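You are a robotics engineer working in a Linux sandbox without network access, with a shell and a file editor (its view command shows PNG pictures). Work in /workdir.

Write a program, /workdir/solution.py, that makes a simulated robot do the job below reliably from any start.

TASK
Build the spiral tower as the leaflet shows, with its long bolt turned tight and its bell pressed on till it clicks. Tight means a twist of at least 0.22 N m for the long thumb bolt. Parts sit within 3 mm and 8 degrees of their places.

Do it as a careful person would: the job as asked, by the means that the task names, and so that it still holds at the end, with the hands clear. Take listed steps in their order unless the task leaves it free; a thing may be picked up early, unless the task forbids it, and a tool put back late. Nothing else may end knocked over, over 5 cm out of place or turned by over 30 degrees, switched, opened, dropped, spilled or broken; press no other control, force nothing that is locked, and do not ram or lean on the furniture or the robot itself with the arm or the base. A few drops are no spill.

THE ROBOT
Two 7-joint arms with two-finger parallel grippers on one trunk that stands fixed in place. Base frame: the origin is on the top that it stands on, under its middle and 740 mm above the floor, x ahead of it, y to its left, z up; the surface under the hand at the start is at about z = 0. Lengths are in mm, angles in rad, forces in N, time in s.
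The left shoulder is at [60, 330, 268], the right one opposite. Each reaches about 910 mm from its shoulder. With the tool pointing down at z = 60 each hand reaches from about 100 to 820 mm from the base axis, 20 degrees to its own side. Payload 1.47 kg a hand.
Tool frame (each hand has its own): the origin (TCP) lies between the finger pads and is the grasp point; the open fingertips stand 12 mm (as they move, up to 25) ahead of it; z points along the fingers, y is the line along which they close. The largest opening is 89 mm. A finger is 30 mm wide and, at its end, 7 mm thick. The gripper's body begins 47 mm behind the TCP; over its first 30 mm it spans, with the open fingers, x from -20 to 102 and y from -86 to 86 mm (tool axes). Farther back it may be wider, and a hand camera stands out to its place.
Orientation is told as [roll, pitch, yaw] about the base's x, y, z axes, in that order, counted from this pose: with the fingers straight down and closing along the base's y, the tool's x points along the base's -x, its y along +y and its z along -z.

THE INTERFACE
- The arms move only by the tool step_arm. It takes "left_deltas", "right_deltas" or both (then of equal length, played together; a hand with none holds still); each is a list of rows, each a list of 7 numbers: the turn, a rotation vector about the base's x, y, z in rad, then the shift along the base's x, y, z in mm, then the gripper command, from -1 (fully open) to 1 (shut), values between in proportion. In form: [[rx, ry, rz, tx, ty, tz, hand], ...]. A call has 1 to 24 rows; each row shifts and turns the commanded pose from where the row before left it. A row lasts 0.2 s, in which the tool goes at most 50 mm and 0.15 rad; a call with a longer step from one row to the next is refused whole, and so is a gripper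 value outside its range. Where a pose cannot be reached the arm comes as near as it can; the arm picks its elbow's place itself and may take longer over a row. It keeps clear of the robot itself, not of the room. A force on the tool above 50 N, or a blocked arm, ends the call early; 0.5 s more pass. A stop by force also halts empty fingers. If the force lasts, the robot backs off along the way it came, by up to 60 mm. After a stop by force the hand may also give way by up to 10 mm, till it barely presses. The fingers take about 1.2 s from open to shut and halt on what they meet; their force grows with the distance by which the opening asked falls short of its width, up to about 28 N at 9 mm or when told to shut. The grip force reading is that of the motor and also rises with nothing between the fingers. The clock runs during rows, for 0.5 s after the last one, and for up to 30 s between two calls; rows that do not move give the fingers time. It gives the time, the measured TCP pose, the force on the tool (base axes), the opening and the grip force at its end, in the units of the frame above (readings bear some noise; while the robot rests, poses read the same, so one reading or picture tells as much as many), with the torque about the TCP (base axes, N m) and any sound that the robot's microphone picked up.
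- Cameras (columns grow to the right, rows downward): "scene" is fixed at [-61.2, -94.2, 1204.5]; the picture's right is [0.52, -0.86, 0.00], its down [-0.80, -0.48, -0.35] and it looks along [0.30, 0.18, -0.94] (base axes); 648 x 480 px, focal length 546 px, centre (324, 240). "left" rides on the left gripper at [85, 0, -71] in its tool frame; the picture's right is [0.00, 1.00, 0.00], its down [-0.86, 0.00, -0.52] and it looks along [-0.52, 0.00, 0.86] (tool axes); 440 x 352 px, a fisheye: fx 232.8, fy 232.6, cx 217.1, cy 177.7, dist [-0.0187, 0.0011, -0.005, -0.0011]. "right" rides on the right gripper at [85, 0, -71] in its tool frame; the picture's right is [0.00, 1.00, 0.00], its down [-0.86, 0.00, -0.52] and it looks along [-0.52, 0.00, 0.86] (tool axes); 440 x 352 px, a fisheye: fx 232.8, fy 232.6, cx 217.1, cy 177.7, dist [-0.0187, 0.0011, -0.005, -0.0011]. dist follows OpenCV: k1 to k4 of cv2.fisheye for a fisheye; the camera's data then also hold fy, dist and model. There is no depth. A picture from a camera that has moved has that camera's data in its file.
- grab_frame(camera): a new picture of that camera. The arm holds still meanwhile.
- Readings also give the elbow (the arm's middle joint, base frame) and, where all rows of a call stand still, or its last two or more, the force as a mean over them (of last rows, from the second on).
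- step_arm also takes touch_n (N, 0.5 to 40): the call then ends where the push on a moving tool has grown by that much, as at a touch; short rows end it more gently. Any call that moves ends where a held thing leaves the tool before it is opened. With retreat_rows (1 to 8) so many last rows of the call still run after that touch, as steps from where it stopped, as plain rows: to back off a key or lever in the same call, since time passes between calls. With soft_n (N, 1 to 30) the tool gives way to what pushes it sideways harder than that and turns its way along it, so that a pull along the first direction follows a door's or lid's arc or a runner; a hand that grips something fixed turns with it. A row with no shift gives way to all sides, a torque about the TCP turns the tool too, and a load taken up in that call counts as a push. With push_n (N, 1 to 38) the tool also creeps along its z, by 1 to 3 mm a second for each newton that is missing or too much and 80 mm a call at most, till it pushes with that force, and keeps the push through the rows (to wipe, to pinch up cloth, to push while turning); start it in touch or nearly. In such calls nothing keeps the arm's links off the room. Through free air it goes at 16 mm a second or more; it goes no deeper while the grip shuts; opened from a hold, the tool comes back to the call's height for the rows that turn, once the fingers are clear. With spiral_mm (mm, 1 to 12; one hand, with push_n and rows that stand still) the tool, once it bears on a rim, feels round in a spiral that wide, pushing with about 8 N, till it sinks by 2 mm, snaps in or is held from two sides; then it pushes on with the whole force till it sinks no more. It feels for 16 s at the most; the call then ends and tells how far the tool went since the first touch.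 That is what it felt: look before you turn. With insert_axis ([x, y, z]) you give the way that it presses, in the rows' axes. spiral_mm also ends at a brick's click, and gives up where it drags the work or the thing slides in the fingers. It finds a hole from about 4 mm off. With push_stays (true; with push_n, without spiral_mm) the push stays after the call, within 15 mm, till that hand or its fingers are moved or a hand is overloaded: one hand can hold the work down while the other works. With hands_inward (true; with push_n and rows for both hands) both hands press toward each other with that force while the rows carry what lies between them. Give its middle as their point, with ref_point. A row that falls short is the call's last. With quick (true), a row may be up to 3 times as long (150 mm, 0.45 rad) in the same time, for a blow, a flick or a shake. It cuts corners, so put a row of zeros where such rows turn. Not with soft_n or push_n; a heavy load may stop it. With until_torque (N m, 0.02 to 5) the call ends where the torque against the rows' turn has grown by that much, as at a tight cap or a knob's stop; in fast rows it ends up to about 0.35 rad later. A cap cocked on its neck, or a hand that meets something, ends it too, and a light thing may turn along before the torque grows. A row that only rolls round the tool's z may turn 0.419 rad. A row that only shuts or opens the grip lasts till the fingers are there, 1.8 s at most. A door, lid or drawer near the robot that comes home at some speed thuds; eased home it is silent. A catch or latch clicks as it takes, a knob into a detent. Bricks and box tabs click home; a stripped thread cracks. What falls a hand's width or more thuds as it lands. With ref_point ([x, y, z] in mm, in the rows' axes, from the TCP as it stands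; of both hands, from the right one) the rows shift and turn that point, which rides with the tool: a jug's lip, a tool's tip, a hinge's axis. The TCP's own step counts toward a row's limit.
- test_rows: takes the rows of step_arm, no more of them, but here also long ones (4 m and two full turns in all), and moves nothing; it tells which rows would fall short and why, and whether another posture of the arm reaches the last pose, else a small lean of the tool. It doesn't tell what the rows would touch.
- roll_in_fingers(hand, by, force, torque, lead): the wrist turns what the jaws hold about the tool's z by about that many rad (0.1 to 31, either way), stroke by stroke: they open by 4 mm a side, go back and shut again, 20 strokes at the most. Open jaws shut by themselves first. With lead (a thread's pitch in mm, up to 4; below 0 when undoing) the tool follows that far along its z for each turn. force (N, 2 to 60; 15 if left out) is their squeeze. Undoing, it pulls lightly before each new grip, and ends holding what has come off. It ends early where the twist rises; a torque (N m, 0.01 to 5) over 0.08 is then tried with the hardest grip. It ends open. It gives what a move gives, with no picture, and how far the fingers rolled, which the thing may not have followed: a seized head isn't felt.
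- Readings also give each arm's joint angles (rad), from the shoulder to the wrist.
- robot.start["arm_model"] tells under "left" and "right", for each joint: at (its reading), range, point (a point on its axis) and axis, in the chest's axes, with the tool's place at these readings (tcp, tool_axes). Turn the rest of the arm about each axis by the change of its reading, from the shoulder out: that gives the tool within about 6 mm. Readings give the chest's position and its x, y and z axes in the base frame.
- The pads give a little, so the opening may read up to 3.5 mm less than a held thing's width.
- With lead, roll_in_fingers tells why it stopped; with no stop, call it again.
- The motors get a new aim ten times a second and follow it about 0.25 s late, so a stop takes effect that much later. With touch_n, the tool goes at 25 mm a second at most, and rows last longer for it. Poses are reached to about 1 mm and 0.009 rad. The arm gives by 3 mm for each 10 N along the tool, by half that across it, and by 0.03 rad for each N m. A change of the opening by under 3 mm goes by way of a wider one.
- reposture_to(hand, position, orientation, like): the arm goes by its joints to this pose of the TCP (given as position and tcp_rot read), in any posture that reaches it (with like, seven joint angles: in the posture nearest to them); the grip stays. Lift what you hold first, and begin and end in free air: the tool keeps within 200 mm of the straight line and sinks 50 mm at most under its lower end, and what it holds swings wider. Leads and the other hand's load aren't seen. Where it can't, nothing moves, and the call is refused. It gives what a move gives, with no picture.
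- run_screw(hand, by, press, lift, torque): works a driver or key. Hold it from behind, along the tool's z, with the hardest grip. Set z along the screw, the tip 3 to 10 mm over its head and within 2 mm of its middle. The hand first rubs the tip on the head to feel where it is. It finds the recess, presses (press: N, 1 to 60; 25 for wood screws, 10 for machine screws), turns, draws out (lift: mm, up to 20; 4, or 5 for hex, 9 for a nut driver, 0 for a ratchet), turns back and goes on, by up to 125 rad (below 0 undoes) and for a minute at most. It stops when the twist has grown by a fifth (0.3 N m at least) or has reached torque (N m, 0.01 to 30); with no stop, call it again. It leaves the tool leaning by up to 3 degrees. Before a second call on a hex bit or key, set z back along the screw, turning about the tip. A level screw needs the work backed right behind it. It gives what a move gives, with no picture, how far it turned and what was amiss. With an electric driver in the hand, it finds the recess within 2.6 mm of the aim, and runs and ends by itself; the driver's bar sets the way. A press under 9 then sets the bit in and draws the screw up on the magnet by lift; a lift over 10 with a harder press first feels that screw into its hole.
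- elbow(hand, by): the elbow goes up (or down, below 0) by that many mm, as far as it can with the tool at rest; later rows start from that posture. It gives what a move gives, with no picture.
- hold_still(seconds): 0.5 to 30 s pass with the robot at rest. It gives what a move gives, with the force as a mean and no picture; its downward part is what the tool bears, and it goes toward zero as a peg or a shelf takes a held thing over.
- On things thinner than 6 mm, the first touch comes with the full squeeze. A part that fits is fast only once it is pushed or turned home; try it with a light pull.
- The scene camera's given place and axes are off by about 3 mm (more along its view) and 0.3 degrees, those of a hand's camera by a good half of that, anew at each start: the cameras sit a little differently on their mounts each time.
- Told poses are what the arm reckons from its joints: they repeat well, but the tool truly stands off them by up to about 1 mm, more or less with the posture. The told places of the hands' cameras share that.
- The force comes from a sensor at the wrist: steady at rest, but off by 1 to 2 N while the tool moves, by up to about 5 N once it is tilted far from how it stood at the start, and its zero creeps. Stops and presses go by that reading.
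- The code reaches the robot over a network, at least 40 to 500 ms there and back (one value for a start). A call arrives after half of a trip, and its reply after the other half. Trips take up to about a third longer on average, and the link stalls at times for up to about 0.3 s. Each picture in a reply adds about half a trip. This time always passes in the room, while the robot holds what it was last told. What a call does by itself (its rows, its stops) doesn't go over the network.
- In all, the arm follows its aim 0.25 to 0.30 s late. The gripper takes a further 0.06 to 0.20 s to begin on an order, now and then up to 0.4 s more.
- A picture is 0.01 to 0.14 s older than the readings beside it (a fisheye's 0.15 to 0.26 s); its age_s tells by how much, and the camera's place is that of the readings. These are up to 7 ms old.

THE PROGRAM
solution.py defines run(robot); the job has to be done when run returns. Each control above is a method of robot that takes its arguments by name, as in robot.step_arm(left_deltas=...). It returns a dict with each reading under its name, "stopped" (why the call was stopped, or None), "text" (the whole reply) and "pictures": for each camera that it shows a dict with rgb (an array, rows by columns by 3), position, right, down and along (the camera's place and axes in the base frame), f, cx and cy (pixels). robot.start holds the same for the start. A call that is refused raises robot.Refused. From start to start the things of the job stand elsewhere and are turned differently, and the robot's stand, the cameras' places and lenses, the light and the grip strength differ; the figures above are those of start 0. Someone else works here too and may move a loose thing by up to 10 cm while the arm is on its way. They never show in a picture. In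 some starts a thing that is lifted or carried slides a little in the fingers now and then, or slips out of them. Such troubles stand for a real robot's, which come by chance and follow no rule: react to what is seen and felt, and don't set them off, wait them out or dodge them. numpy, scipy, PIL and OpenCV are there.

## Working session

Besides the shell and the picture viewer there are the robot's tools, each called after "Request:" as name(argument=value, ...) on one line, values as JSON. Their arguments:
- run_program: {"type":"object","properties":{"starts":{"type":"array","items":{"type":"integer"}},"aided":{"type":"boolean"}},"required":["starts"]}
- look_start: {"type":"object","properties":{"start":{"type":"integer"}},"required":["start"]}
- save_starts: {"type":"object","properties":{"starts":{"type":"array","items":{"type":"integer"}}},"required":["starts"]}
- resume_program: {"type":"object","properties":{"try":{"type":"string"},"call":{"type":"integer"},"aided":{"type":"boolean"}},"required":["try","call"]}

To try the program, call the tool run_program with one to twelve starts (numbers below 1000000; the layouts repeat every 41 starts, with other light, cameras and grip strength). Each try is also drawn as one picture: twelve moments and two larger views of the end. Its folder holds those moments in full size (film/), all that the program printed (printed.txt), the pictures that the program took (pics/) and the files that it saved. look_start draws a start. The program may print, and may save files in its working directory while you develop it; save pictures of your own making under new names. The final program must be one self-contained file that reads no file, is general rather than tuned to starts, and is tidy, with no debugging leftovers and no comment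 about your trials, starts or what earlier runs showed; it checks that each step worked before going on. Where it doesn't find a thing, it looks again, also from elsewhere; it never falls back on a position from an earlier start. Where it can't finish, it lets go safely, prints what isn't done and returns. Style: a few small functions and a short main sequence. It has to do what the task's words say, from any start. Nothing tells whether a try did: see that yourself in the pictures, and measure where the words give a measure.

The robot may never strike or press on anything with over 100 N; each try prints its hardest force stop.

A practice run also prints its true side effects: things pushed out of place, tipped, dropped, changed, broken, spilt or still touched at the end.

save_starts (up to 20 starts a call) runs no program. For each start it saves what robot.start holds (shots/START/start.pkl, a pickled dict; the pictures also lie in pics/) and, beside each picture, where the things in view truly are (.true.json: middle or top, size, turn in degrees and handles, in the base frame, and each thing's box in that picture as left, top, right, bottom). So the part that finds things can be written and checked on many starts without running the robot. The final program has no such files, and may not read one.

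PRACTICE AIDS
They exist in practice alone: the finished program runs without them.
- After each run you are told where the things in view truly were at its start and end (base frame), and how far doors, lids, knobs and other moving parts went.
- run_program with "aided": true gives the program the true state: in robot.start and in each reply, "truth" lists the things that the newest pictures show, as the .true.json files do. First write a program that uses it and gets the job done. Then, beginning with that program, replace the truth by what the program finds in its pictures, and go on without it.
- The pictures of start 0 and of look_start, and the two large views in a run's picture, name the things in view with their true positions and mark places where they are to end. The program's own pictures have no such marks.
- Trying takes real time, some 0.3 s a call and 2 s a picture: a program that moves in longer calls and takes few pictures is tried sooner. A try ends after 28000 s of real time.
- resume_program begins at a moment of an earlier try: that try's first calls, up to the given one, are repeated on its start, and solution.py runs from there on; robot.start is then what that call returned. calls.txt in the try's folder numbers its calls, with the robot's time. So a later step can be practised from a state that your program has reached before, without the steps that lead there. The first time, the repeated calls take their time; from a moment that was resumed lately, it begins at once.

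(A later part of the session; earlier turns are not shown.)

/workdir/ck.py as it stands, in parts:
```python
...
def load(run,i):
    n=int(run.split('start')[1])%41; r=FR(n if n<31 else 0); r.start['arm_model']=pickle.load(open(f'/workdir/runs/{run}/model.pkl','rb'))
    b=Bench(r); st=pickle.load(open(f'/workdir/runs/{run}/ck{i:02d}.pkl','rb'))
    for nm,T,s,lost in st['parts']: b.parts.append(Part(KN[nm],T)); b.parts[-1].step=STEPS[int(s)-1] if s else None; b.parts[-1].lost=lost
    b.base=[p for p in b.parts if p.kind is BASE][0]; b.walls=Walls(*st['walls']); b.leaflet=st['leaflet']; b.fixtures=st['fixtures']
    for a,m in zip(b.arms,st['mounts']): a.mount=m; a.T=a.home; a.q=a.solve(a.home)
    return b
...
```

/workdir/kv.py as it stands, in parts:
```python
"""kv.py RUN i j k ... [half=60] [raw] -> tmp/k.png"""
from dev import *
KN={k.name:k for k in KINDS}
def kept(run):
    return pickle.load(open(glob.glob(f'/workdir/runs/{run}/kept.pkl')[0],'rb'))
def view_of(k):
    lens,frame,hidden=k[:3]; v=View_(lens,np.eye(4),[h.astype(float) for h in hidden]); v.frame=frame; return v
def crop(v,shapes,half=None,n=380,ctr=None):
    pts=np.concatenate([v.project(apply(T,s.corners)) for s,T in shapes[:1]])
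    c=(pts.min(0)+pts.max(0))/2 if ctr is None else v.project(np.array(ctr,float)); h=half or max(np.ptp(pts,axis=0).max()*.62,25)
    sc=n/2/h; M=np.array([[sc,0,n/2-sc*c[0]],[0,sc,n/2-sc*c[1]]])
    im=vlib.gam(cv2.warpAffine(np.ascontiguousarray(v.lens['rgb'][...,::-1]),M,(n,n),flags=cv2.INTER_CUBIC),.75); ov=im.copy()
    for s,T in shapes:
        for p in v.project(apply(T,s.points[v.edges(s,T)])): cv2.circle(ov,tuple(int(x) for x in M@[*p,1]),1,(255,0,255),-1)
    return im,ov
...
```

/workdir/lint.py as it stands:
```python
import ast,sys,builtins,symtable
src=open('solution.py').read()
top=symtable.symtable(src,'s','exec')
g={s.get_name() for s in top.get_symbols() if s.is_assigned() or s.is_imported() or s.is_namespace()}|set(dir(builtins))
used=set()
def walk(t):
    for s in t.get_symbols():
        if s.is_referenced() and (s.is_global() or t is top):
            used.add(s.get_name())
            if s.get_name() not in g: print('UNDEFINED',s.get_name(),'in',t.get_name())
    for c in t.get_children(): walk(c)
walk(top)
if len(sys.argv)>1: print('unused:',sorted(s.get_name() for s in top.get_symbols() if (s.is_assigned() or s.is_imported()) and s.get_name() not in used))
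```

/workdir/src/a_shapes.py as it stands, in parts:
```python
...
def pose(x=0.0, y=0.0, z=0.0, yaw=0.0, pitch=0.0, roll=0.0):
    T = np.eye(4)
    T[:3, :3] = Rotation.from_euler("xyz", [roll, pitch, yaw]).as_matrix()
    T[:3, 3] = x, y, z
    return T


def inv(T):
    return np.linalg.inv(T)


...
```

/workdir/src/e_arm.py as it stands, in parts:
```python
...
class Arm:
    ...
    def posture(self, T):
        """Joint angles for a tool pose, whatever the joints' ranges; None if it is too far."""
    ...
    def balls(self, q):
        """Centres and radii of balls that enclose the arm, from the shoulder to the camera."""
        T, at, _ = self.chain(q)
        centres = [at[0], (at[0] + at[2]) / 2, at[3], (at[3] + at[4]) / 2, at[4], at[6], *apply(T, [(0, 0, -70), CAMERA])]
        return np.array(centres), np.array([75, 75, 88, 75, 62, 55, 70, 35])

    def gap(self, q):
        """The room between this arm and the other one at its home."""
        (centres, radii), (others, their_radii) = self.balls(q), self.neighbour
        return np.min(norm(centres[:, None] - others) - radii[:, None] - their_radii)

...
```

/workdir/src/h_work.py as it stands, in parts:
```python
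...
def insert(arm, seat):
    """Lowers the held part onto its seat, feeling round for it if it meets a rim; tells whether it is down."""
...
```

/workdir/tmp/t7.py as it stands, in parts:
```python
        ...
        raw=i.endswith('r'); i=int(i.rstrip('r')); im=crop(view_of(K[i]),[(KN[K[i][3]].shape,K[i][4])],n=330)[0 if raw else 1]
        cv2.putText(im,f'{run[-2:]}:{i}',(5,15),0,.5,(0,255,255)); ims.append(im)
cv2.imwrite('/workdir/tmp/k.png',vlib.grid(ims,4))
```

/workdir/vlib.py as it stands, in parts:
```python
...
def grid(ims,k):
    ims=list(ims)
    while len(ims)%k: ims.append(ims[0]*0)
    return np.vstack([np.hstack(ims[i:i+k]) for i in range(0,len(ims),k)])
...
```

```bash
cd /workdir && ./seg2 020_start9 570 660 | head -14; echo; ./seg2 020_start4 164 395; echo; ./seg2 020_start10 172 315
```

```text
570 1037 TROUBLE INJECTED brass collar at [249. -250. 125.] tilt 0.2
576 1047 brass [(brass c', 243, -231, 7, 60)
587 1066 examine brass collar 10 0.6 144 [244.0 -230.9 8.0] [0.0 -0.0 1.] #91
597 1090 plan right 5.0 False 26.3 [0.9 1.6 30.5] [0.2 0.3 -0.9] [380. -0. 0.] 1.0
602 1100 TROUBLE no grip suits the brass collar
606 1108 brass [(brass c', 244, -232, 7, 59)
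617 1127 examine brass collar 10 0.6 146 [244.3 -232.1 8.6] [-0.0 0.0 1.] #98
617 1127 TROUBLE no grip suits the brass collar
621 1138 brass [(brass c', 244, -231, 7, 60)
631 1155 examine brass collar 10 0.6 142 [244.0 -231.2 7.7] [-0.0 0.0 -1.] #101
631 1155 plan left 5.0 False 26.3 [6.0 -0.2 31.1] [0.2 0. -0.9] [380. -0. 0.] 1.0
635 1166 TROUBLE no grip suits the brass collar
639 1174 brass [(brass c', 244, -231, 7, 59)
650 1193 examine brass collar 10 0.6 142 [244.4 -230.9 7.6] [-0.0 0.0 -1.] #105

164 284 TROUBLE INJECTED chute at [302. 167. 171.] tilt 0.3
176 302 examine chute 1 0.2 334 [294.0 175.4 45.4] [0.0 0.0 1.] #19
179 312 orange [(chute', 269, 255, 10, 40)
191 331 examine chute 16 0.6 319 [270.4 254.4 11.0] [0.0 1. -0.0] #22
191 331 TROUBLE no grip suits the chute
194 346 orange [(chute', 270, 255, 10, 36)
205 363 examine chute 13 0.6 321 [270.6 254.7 10.9] [0.0 1. -0.0] #25
205 363 TROUBLE no grip suits the chute
208 378 orange [(chute', 270, 255, 10, 35)
219 395 examine chute 16 0.6 321 [270.5 254.5 11.1] [0.0 1. -0.0] #28
219 395 TROUBLE no grip suits the chute
222 412 orange [(chute', 269, 255, 10, 32)
233 430 examine chute 16 0.6 321 [270.3 254.8 10.8] [0.0 1. -0.0] #31
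233 430 TROUBLE no grip suits the chute
236 446 orange [(chute', 270, 255, 10, 33)
247 463 examine chute 16 0.6 321 [270.4 254.8 10.5] [0.0 1. -0.0] #34
247 463 TROUBLE no grip suits the chute
250 479 orange [(chute', 270, 256, 10, 36)
261 496 examine chute 16 0.6 321 [270.4 254.7 10.8] [0.0 1. -0.0] #37
261 496 TROUBLE no grip suits the chute
264 513 orange [(chute', 270, 255, 10, 29)
275 530 examine chute 16 0.6 321 [270.4 254.6 11.0] [0.0 1. -0.0] #40
279 550 plan left 7.0 False 65.4 [0. 13.8 15.8] [-0. -0.9 0.4] [377.7 -21.5 11.0] -0.01
293 570 lay  [0.5 -0.6 0.7 0. 0. 0.]
299 581 orange [(chute', 378, -4, 10, 36)
311 607 examine chute 16 0.6 321 [378.9 -4.8 9.5] [0.0 1. -0.0] #46
315 619 plan right 3.8 False 65.4 [-0. 15.5 25.6] [0. -1. 0.0] [401.6 -1.8 11.8] -0.03
329 640 lay stopped in row 6 (right hand): the force on the to [0.3 -0.5 -0.2 -0. 0.0 0.]
335 648 orange [(chute', 384, 0, 10, 35)
346 672 examine chute 16 0.5 381 [384.7 -0.3 9.8] [-1. 0.0 -0.0] #52
351 690 plan left 6.1 False 65.4 [0. 14.1 33.6] [-0. -0.9 -0.4] [379.3 0.7 0.] 1.0
368 717 lay  [0.6 0.3 0.2 0. 0. -0.]
376 730 plan right 1.0 True 21 [-3. 0. 39.9] [0. 0. -1.] [287.5 173.5 21.8] 1.0
392 750 insert l changed [0.4 0.2 5.5 0. 0. -0.] [-1.1 -1.3 1.2]
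393 767 > step_arm ['the right tool went since the first touch: [-1.3, -0.2, -4.9]']
393 767 spiral [-0.4 0.0 0.3 -0. -0. -0.0]

172 313 TROUBLE INJECTED chute at [328. -342. 130.] tilt 0.0
178 324 orange [(chute', 276, -280, 10, 33)
190 346 examine chute 16 0.4 376 [277.5 -283.3 14.2] [-0.9 -0.2 0.1] #20
195 365 plan left 11.4 False 65.4 [0. -19.6 26.1] [-0. 0.8 -0.5] [240.8 55.5 4.0] 1.0
196 367 > step_arm ['left hand out of reach, approached as far as the arm can: row 1 (row 1: the arm would meet the other arm; sho
197 368 TROUBLE the hand fell short
200 373 plan left 4.4 False 65.4 [-0. -15.5 28.3] [0. 1. -0.0] [334.9 -233.4 12.2] 0.12
216 397 lay  [0.2 -0.3 0.6 0.0 0. 0.]
222 408 orange [(chute', 324, -249, 10, 34)
231 426 examine chute 16 0.5 440 [325.4 -247.9 11.3] [-0.5 -0.8 -0.0] #27
235 444 plan right 4.0 False 65.4 [-0. -15.5 25.6] [0. 1. 0.0] [306.6 -233.1 12.2] -0.04
250 466 lay stopped in row 7 (right hand): the force on the to [0.2 -0.9 0.0 0. 0. 0.0]
256 476 orange [(chute', 296, -249, 10, 33)
265 494 examine chute 16 0.5 440 [297.6 -248.0 11.4] [-0.5 -0.8 -0.0] #33
270 514 plan left 8.3 False 65.4 [-0. -14.3 33.6] [-0. 0.9 -0.4] [407.1 336.5 0.] 1.0
286 542 lay  [-0.4 0.1 0.1 -0. -0. 0.]
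293 552 plan left 1.1 True 21 [-3. -0. 39.9] [-0. -0. -1.] [294.6 -100.1 21.9] 1.0
312 577 insert l changed [0.0 -0.2 4.1 -0. 0. -0.] [-0.6 0.6 1.2]
313 590 > step_arm ['the left tool went since the first touch: [-3.1, 0.9, -4.6]', 'stopped in row 2 (left hand): it sank and bear
313 590 spiral [-1.5 0.5 -0.6 0. -0.0 -0.]
```

```bash
cd /workdir && ./seg2 020_start2 789 900;  echo; ./seg2 020_start2 932 1232
```

```text
789 1560 TROUBLE INJECTED thumb bolt at [330. -269. 109.] tilt 0.2
795 1567 black [('thumb b', 309, -357, 13, 41)]
807 1588 examine thumb bolt 4 0.6 377 [310.1 -356.6 14.6] [0.2 0.9 0.0] #131
812 1604 plan left 1.6 False 33 [14.4 0. 152.2] [-1. 0. -0.0] [290.0 -279.8 6.3] 0.09
828 1624 lay  [0.6 -0.1 0.3 0. 0.0 0.]
834 1631 plan left 4.2 True 33 [18.7 0. 152.7] [-0.7 0. -0.7] [328.8 -73.4 18.9] 1.0
855 1666 insert l changed [-0.1 -0.0 6.8 0. -0.0 -0.] [-0.8 0.9 1.4]
859 1669 after [-0.0 0. 0.0] 0.2 [-0.0 -0.0 5.5 0. -0. 0.2] #141
874 1695 after [0.1 0.1 0.2] 0.5 [0. 0.0 7.2 0. 0. 0.0] #142
874 1695 after [0.1 0.1 0.1] 0.5 [-0. 0.0 5.6 0. 0.0 0.0] #143
874 1695 after [0.1 0.1 0.2] 0.6 [0.0 0.0 5.6 -0. -0. 0.0] #144
874 1695 === step 13 tighten
881 1777 > roll_in_fingers ['fingers rolled: 18.326', 'strokes: 7']
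882 1843 > roll_in_fingers ['fingers rolled: 15.708', 'strokes: 6']
883 1880 > roll_in_fingers ['fingers rolled: 4.032', 'strokes: 4', 'stopped: the twist at the wrist rose to the torque asked for']
883 1880 roll the twist at the wrist rose to the torque asked for [329.1 -72.6 186.6]
886 1882 after [0.5 0.1 0.0] 0.6 [-0.1 0.0 -0.6 -0.0 -0. 0.8] #145
886 1882 === step 14 bell post

932 1948 TROUBLE INJECTED funnel at [441. -43. 152.] tilt 0.2
938 1956 white [(funnel', 514, -47, 16, 30)
950 1976 examine funnel 8 0.7 201 [513.9 -46.4 18.1] [-0.0 0.0 -1.] #153
960 2024 plan left 3.1 False 48.5 [-9. -0. 9.1] [0. 0. 1.] [464.1 55.8 32.5] -1.0
974 2056 lay  [-0.4 -0.4 -0.1 -0. -0. 0.]
981 2068 white [(funnel', 461, 55, 16, 48)
992 2087 examine funnel 10 0.8 247 [461.7 55.7 17.3] [-0.0 0. -1.] #160
992 2087 plan right 6.4 False 48.5 [-2.8 -1.6 2.1] [-0.3 -0.2 0.9] [366.7 149.0 40.2] -0.03
996 2110 TROUBLE no grip suits the funnel
1000 2133 white [(funnel', 461, 55, 16, 48)
1011 2153 examine funnel 10 0.8 252 [461.8 55.7 16.9] [-0.0 0.0 -1.] #164
1011 2153 plan right 6.7 False 48.5 [2.3 2.3 1.4] [0.3 0.3 0.9] [368.2 150.9 40.3] -0.03
1015 2174 TROUBLE no grip suits the funnel
1019 2198 white [(funnel', 461, 55, 16, 48)
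1030 2217 examine funnel 10 0.8 251 [461.7 55.7 17.1] [-0. 0.0 -1.] #168
1030 2217 TROUBLE no grip suits the funnel
1034 2248 white [(funnel', 461, 55, 16, 48)
1044 2266 examine funnel 10 0.7 252 [461.7 55.7 17.2] [0. 0. -1.] #171
1054 2308 plan right 6.2 False 48.5 [2.8 1.6 0.4] [0.3 0.2 0.9] [364.3 143.8 40.2] -0.03
1067 2335 > reposture_to ['heard: thud', 'stopped (right hand): the held thing left the tool; the commanded pose is now the measur
1067 2335 TROUBLE stopped (right hand): the held thing left the tool; the commanded pose is now the measured one
1073 2346 white []
1081 2357 examine funnel 1 0.0 239 [722.8 332.6 75.4] [0.3 -0.6 -0.7] #178
1090 2375 examine funnel 1 0.1 312 [670.8 312.7 73.4] [0.0 -0.0 1.] #180
1097 2389 white [(funnel', 456, -143, 16, 40)
1107 2406 examine funnel 8 0.7 319 [441.0 -145.4 13.6] [0.6 0.5 0.5] #182
1112 2430 plan left 3.8 False 48.5 [11.0 0. 42.3] [-0.5 0. -0.8] [464. 0. 0.] 1.0
1129 2456 lay None [0.2 -0.2 0.0 -0. 0. 0.]
1135 2463 plan left 1.5 True 48.5 [0. 0. 45.1] [-0. 0. -1.] [289.0 -93.9 143.4] 1.0
1152 2485 insert None [0.1 0.0 0.1 -0. 0. -0.] [-1.4 2.4 7.4]
1157 2489 after [0.7 0.4 0.4] 0.7 [0.5 0.1 -0.3 0. 0. 0.] #192
1157 2489 === step 16 bell
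1162 2497 plan left 1.6 True 12.2 [-2.5 -4.3 44.4] [-0. -0. -1.] [377.0 26.2 42.4] 1.0
1170 2508 > step_arm ['l; the commanded pose is now the measured one']
1170 2508 TROUBLE l; the commanded pose is now the measured one
1176 2518 brass [(bell', 299, -187, 18, 53)
1190 2544 examine bell 10 0.4 138 [296.4 -187.0 18.5] [-0.0 -0.0 1.] #195
1200 2572 plan left 2.9 True 12.2 [-6.3 -6.3 44.4] [-0. 0. -1.] [377.0 26.2 42.4] 1.0
1220 2601 > step_arm ['heard: snap']
1220 2601 insert None [2.4 -1.7 -3.3 -0. 0. 0.] [-4.9 6.7 27.]
1226 2606 after [0.5 0.2 0.2] 0.5 [0.0 -0.1 -0.5 -0. 0.0 -0.] #203
1226 2606 === step 17 end
```

```bash
cd /workdir && OMP_NUM_THREADS=1 python - <<'E'
from kv import *
ims=[]
for run,i,h in (('020_start9',91,110),('020_start4',22,130),('020_start2',153,80),('020_start2',160,60),('020_start6',2,60),('020_start6',8,60),('020_start2',15,70),('020_start2',21,70)):
    k=kept(run)[i]; im=crop(view_of(k),[(KN[k[3]].shape,k[4])],h,n=330)[0]; cv2.putText(im,f'{run[-2:]}:{i}',(5,15),0,.5,(0,255,255)); ims.append(im)
cv2.imwrite('tmp/k.png',vlib.grid(ims,4))
E
```

```text
(no output)
```

View /workdir/tmp/k.png

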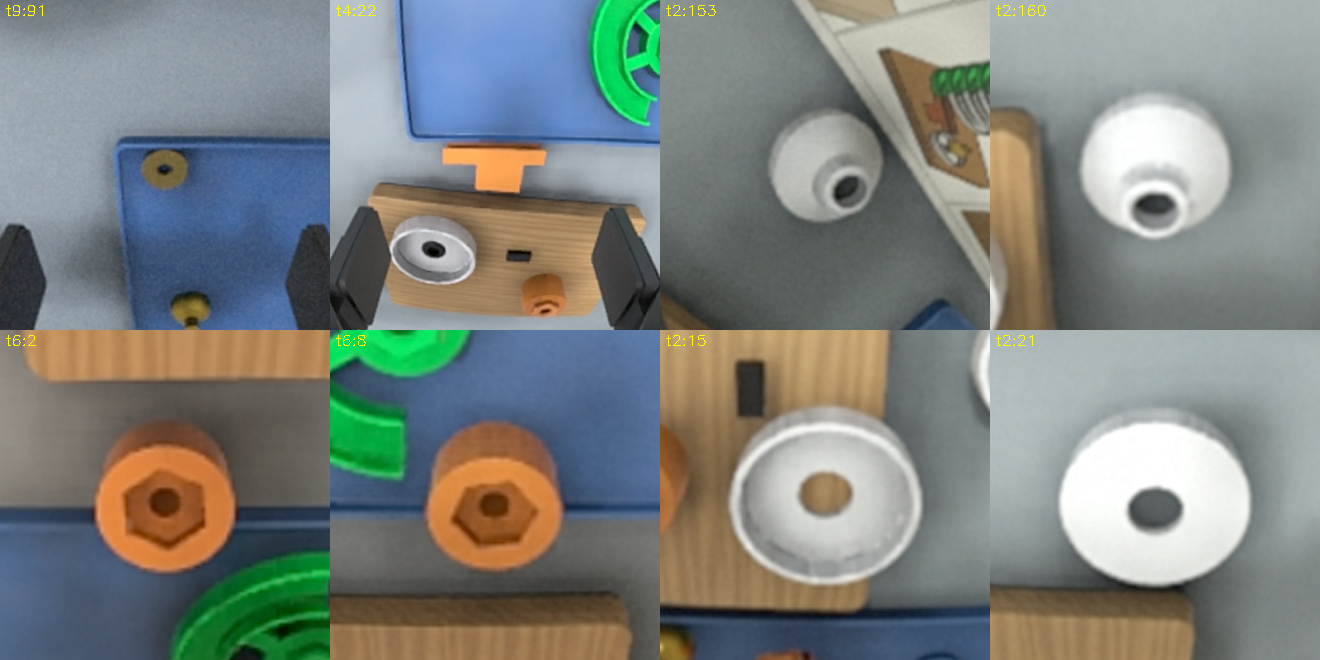

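```bash
cd /workdir && grep -h -E "would meet" runs/0[12]*/log.txt | sed -E 's/.*\(row [0-9]+: //' | cut -c1-60 | sort | uniq -c; grep -E '^(21[5-9]|22[0-3]) ' runs/020_start2/log.txt | grep 'in hand' | cut -c1-120;  grep -E '^55[0-9] ' runs/020_start11/log.txt | grep 'in hand' | cut -c1-120; grep -E '^19[0-6] ' runs/020_start10/log.txt | grep 'locate' | cut -c1-160
cat > tmp/t4.py <<'E'
import sys; sys.path.insert(0,'/workdir')
import kv; from ck import *
import re,json
# all poses with pictures: gap and nearest distances, and which were followed by a self-collision message
for run,side,i in [(a.split(':')[0],int(a.split(':')[1]),int(a.split(':')[2])) for a in sys.argv[1:]]:
    b=load(run,0); arm=b.arms[side]; v=kv.view_of(kv.kept(run)[i]); T=v.told@inv(kv.CAMF); q=arm.posture(T); c,r=arm.balls(q)
    print(run,T[:3,3],T[:3,2],q,'gap',round(arm.gap(q)),'back55',round(arm.gap(arm.posture(T@pose(z=-55)))),'\n',c[2:7].round().tolist())
E
sed -n '1,3p' runs/020_start11/calls.txt | cut -c1-200
```

```text
      2 the arm would meet the other arm; short by 10.0 mm and 0.0 r
      8 the arm would meet the other arm; short by 15.0 mm and 0.0 r
      2 the arm would meet the other arm; short by 20.0 mm and 0.0 r
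      5 the arm would meet the other arm; short by 22.0 mm and 0.0 r
      1 the arm would meet the other arm; short by 9.0 mm and 0.0 ra
      1 the arm would meet the robot's body; short by 16.0 mm and 0.
      1 the arm would meet the robot's body; short by 17.0 mm and 0.
219 524/836 in hand 68.8 0.6 [ 0.24 -0.08  1.67 -0.01 -0.01 -0.  ] #28
556 1386/2064 in hand 31.2 0.54 [-0.12 -0.17  0.64 -0.    0.02  0.01] #87
195 365/491 locate chute [0.69 0.61 0.67 0.6 ] [ 293.51 -278.82   12.24] [-0.41  0.44  0.06 -0.    0.   -0.  ] #23
1 4.0 s reposture_to
2 6.4 s reposture_to
3 7.5 s step_arm
```

```bash
cd /workdir && OMP_NUM_THREADS=1 python tmp/t4.py 020_start2:1:28 020_start11:1:87 020_start10:0:23; grep -c REFUSED runs/0{19,20}*/log.txt | tr '\n' ' '; grep -h NoWay runs/0{19,20}*/log.txt | cut -c1-250 | head
```

```text
runs/019_start0/log.txt:0 runs/019_start1/log.txt:1 runs/019_start3/log.txt:8 runs/019_start5/log.txt:2 runs/019_start7/log.txt:0 runs/019_start8/log.txt:0 runs/020_start10/log.txt:3 runs/020_start11/log.txt:2 runs/020_start2/log.txt:4 runs/020_start4/log.txt:3 runs/020_start6/log.txt:5 runs/020_start9/log.txt:0 289 458/637 NoWay right [ 440.7 -330.3  199.8] [139.   206.52 107.16] [ 0.  0. -1.] [ 0.   -0.27 -0.    2.4   0.    1.01  0.  ] [1.42 0.38 0.   1.91 0.   0.85 0.25] False
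290 460/640 NoWay right [ 440.5 -329.7  200.1] [139.   206.52 107.16] [ 0.  0. -1.] [ 0.   -0.27 -0.    2.4   0.    1.    0.  ] [1.42 0.38 0.   1.91 0.   0.85 1.29] False
291 462/642 NoWay right [ 440.5 -329.7  200.1] [139.   206.52 107.16] [ 0.  0. -1.] [ 0.   -0.27 -0.    2.4   0.    1.    0.  ] [ 1.42  0.38  0.    1.91  0.    0.85 -1.85] False
292 464/644 NoWay right [ 440.5 -329.7  200.1] [139.   206.52 107.16] [ 0.  0. -1.] [ 0.   -0.27 -0.    2.4   0.    1.    0.  ] [1.42 0.38 0.   1.91 0.   0.85 2.34] False
54 124/190 NoWay left [439.9 329.8 199.4] [ 196.23 -303.29  101.94] [-0. -0. -1.] [ 0.01 -0.27 -0.    2.4   0.    1.01  0.  ] [ 1.36  0.73  0.    1.35 -0.    1.05 -0.09] FalseTraceback (most recent call last):
  File "/workdir/tmp/t4.py", line 7, in <module>
    print(run,T[:3,3],T[:3,2],q,'gap',round(arm.gap(q)),'back55',round(arm.gap(arm.posture(T@pose(z=-55)))),'\n',c[2:7].round().tolist())
                                                                       ~~~~~~~^^^^^^^^^^^^^^^^^^^^^^^^^^^^
  File "/workdir/src/e_arm.py", line 173, in gap
    (centres, radii), (others, their_radii) = self.balls(q), self.neighbour
                                              ~~~~~~~~~~^^^
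  File "/workdir/src/e_arm.py", line 167, in balls
    T, at, _ = self.chain(q)
               ~~~~~~~~~~^^^
  File "/workdir/src/e_arm.py", line 126, in chain
    for turn, point, axis in zip(Rotation.from_rotvec(m["axis"] * (q - m["at"])[:, None]).as_matrix(),
                                                                   ~~^~~~~~~~~
TypeError: unsupported operand type(s) for -: 'NoneType' and 'float'
```

```bash
cd /workdir && sed -i "s/,'back55',round(arm.gap(arm.posture(T@pose(z=-55))))//" tmp/t4.py && OMP_NUM_THREADS=1 python tmp/t4.py 020_start2:1:28 020_start11:1:87 020_start10:0:23; cat runs/020_start11/calls.txt | sed -n '556,562p' | cut -c1-100; grep -B3 -h REFUSED runs/020_start6/log.txt | grep -E 'plan|swing' | head -3 | cut -c1-150
```

```text
020_start2 [369.5  151.75  99.68] [ 0.62 -0.72 -0.32] [ 1.37  1.16  0.    0.96 -0.92  1.91  2.28] gap 4 
 [[119.0, -47.0, 338.0], [152.0, 117.0, 283.0], [186.0, 280.0, 228.0], [276.0, 259.0, 147.0], [326.0, 202.0, 122.0]]
020_start11 [349.42 102.63 122.1 ] [ 0.73 -0.3  -0.61] [ 1.31  0.43  0.    1.97 -1.01  1.19 -0.87] gap 113 
 [[103.0, -166.0, 513.0], [140.0, -26.0, 413.0], [177.0, 114.0, 314.0], [239.0, 148.0, 213.0], [298.0, 124.0, 165.0]]
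020_start10 [ 271.25 -282.61  104.65] [ 0.48  0.01 -0.88] [ 1.38  0.68  0.    1.5  -0.62  0.97 -1.11] gap 19 
 [[102.0, 108.0, 462.0], [133.0, -51.0, 395.0], [163.0, -211.0, 328.0], [199.0, -284.0, 236.0], [237.0, -283.0, 166.0]]
556 1386.3 s grab_frame
557 1389.3 s step_arm
558 1391.4 s step_arm
559 1392.9 s step_arm
560 1394.4 s step_arm
561 1395.5 s step_arm
562 1396.7 s step_arm
```

```bash
cd /workdir && awk '$1>=536 && $1<=566' runs/020_start11/log.txt | grep -v examine | cut -c1-330 | tail -16; grep -h ' swing' runs/0{19,20}*/log.txt | wc -l;  grep -h ' swing' runs/0{19,20}*/log.txt | cut -c1-130 | head -20
```

```text
536 1306/1982 plan right 8.0 False 36 [ 11.69   4.63 -15.99] [-0.85 -0.31  0.42] [367.74  93.19  62.03] 0.45
541 1346/2008 locate white ramp [0.7  0.68 0.69 0.66] [302.83 288.86  22.92] [0.8  0.11 0.74 0.   0.   0.02] #85
541 1346/2028 plan right 7.22 False 36 [ 11.68   4.55 -15.25] [-0.85 -0.31  0.42] [367.55  92.92  62.03] 0.45
548 1373/2047 down None [-0.16  0.35  0.39 -0.    0.   -0.  ] [ 0.6 -0.2 -0.4]
549 1374/2049 gripped 31.2
551 1376/2052 locate white ramp [0.66 0.64 0.65 0.63] [299.17 287.76  22.92] [-3.66 -1.1   0.    0.    0.   -0.05] #86
556 1386/2064 in hand 31.2 0.54 [-0.12 -0.17  0.64 -0.    0.02  0.01] #87
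558 1391/2069 lay None [ 0.42  0.17 -1.29  0.   -0.   -0.  ]
560 1394/2073   > step_arm ['right hand out of reach, approached as far as the arm can: row 3 (row 3: the arm would meet the other arm; short by 10.0 mm and 0.0 rad)', 'head pan, tilt: [-0.016, 1.075]']
561 1396/2074   > step_arm ['right hand out of reach, approached as far as the arm can: row 1 (row 1: the arm would meet the other arm; short by 10.0 mm and 0.0 rad)', 'head pan, tilt: [-0.016, 1.075]']
561 1396/2074 TROUBLE the hand fell short
562 1397/2075   > step_arm ['right hand out of reach, approached as far as the arm can: row 1 (row 1: the arm would meet the other arm; short by 15.0 mm and 0.0 rad)', 'head pan, tilt: [-0.016, 1.075]']
5
170 304/419   swing left [219. 144. 107.] dt 2.6 dq [-0.32  0.25  0.04 -0.17  0.01 -0.08  0.74]
276 489/639   swing right [201. 142. 161.] dt 1.0 dq [-0.77 -0.32  0.03  0.46  0.01 -0.15 -0.67]
64 134/206   swing right [ 325. -148.   93.] dt 0.9 dq [-1.61  0.19 -0.14 -0.19 -0.01 -0.   -0.47]
423 789/1102   swing right [ 339. -137.  119.] dt 2.3 dq [-0.44 -0.09  0.01  0.13  0.   -0.05  1.09]
  File "solution.py", line 954, in swing
```

```bash
cd /workdir; ls; wc -l src/*; cat build.sh
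```

```text
base_lib.py
build.sh
ck.py
dev.py
dims.py
exam.py
explore.py
fall.py
fitd.py
harness.py
inject.py
kin.py
kk.py
kv.py
lg
lint.py
pics
py
runs
seg
seg2
shots
sim.py
solution.py
src
start0
sub.py
tmp
tr
truth.pkl
vlib.py
why.py
  123 src/a_shapes.py
  157 src/b_parts.py
  166 src/c_vision.py
  254 src/d_find.py
  290 src/e_arm.py
  153 src/f_plan.py
  199 src/g_job.py
  271 src/h_work.py
 1613 total
#!/bin/bash
# build.sh dev [LAST] [RESUME ck] [extra.py]  |  build.sh final
cd /workdir
if [ "$1" = final ]; then cat src/*.py | grep -v '# DEV$' > solution.py
else cat src/*.py harness.py $4 > solution.py; echo "LAST=${2:-99}; RESUME='${3:+/workdir/$3}'; VERBOSE=${V:-0}" >> solution.py; fi
python lint.py
```

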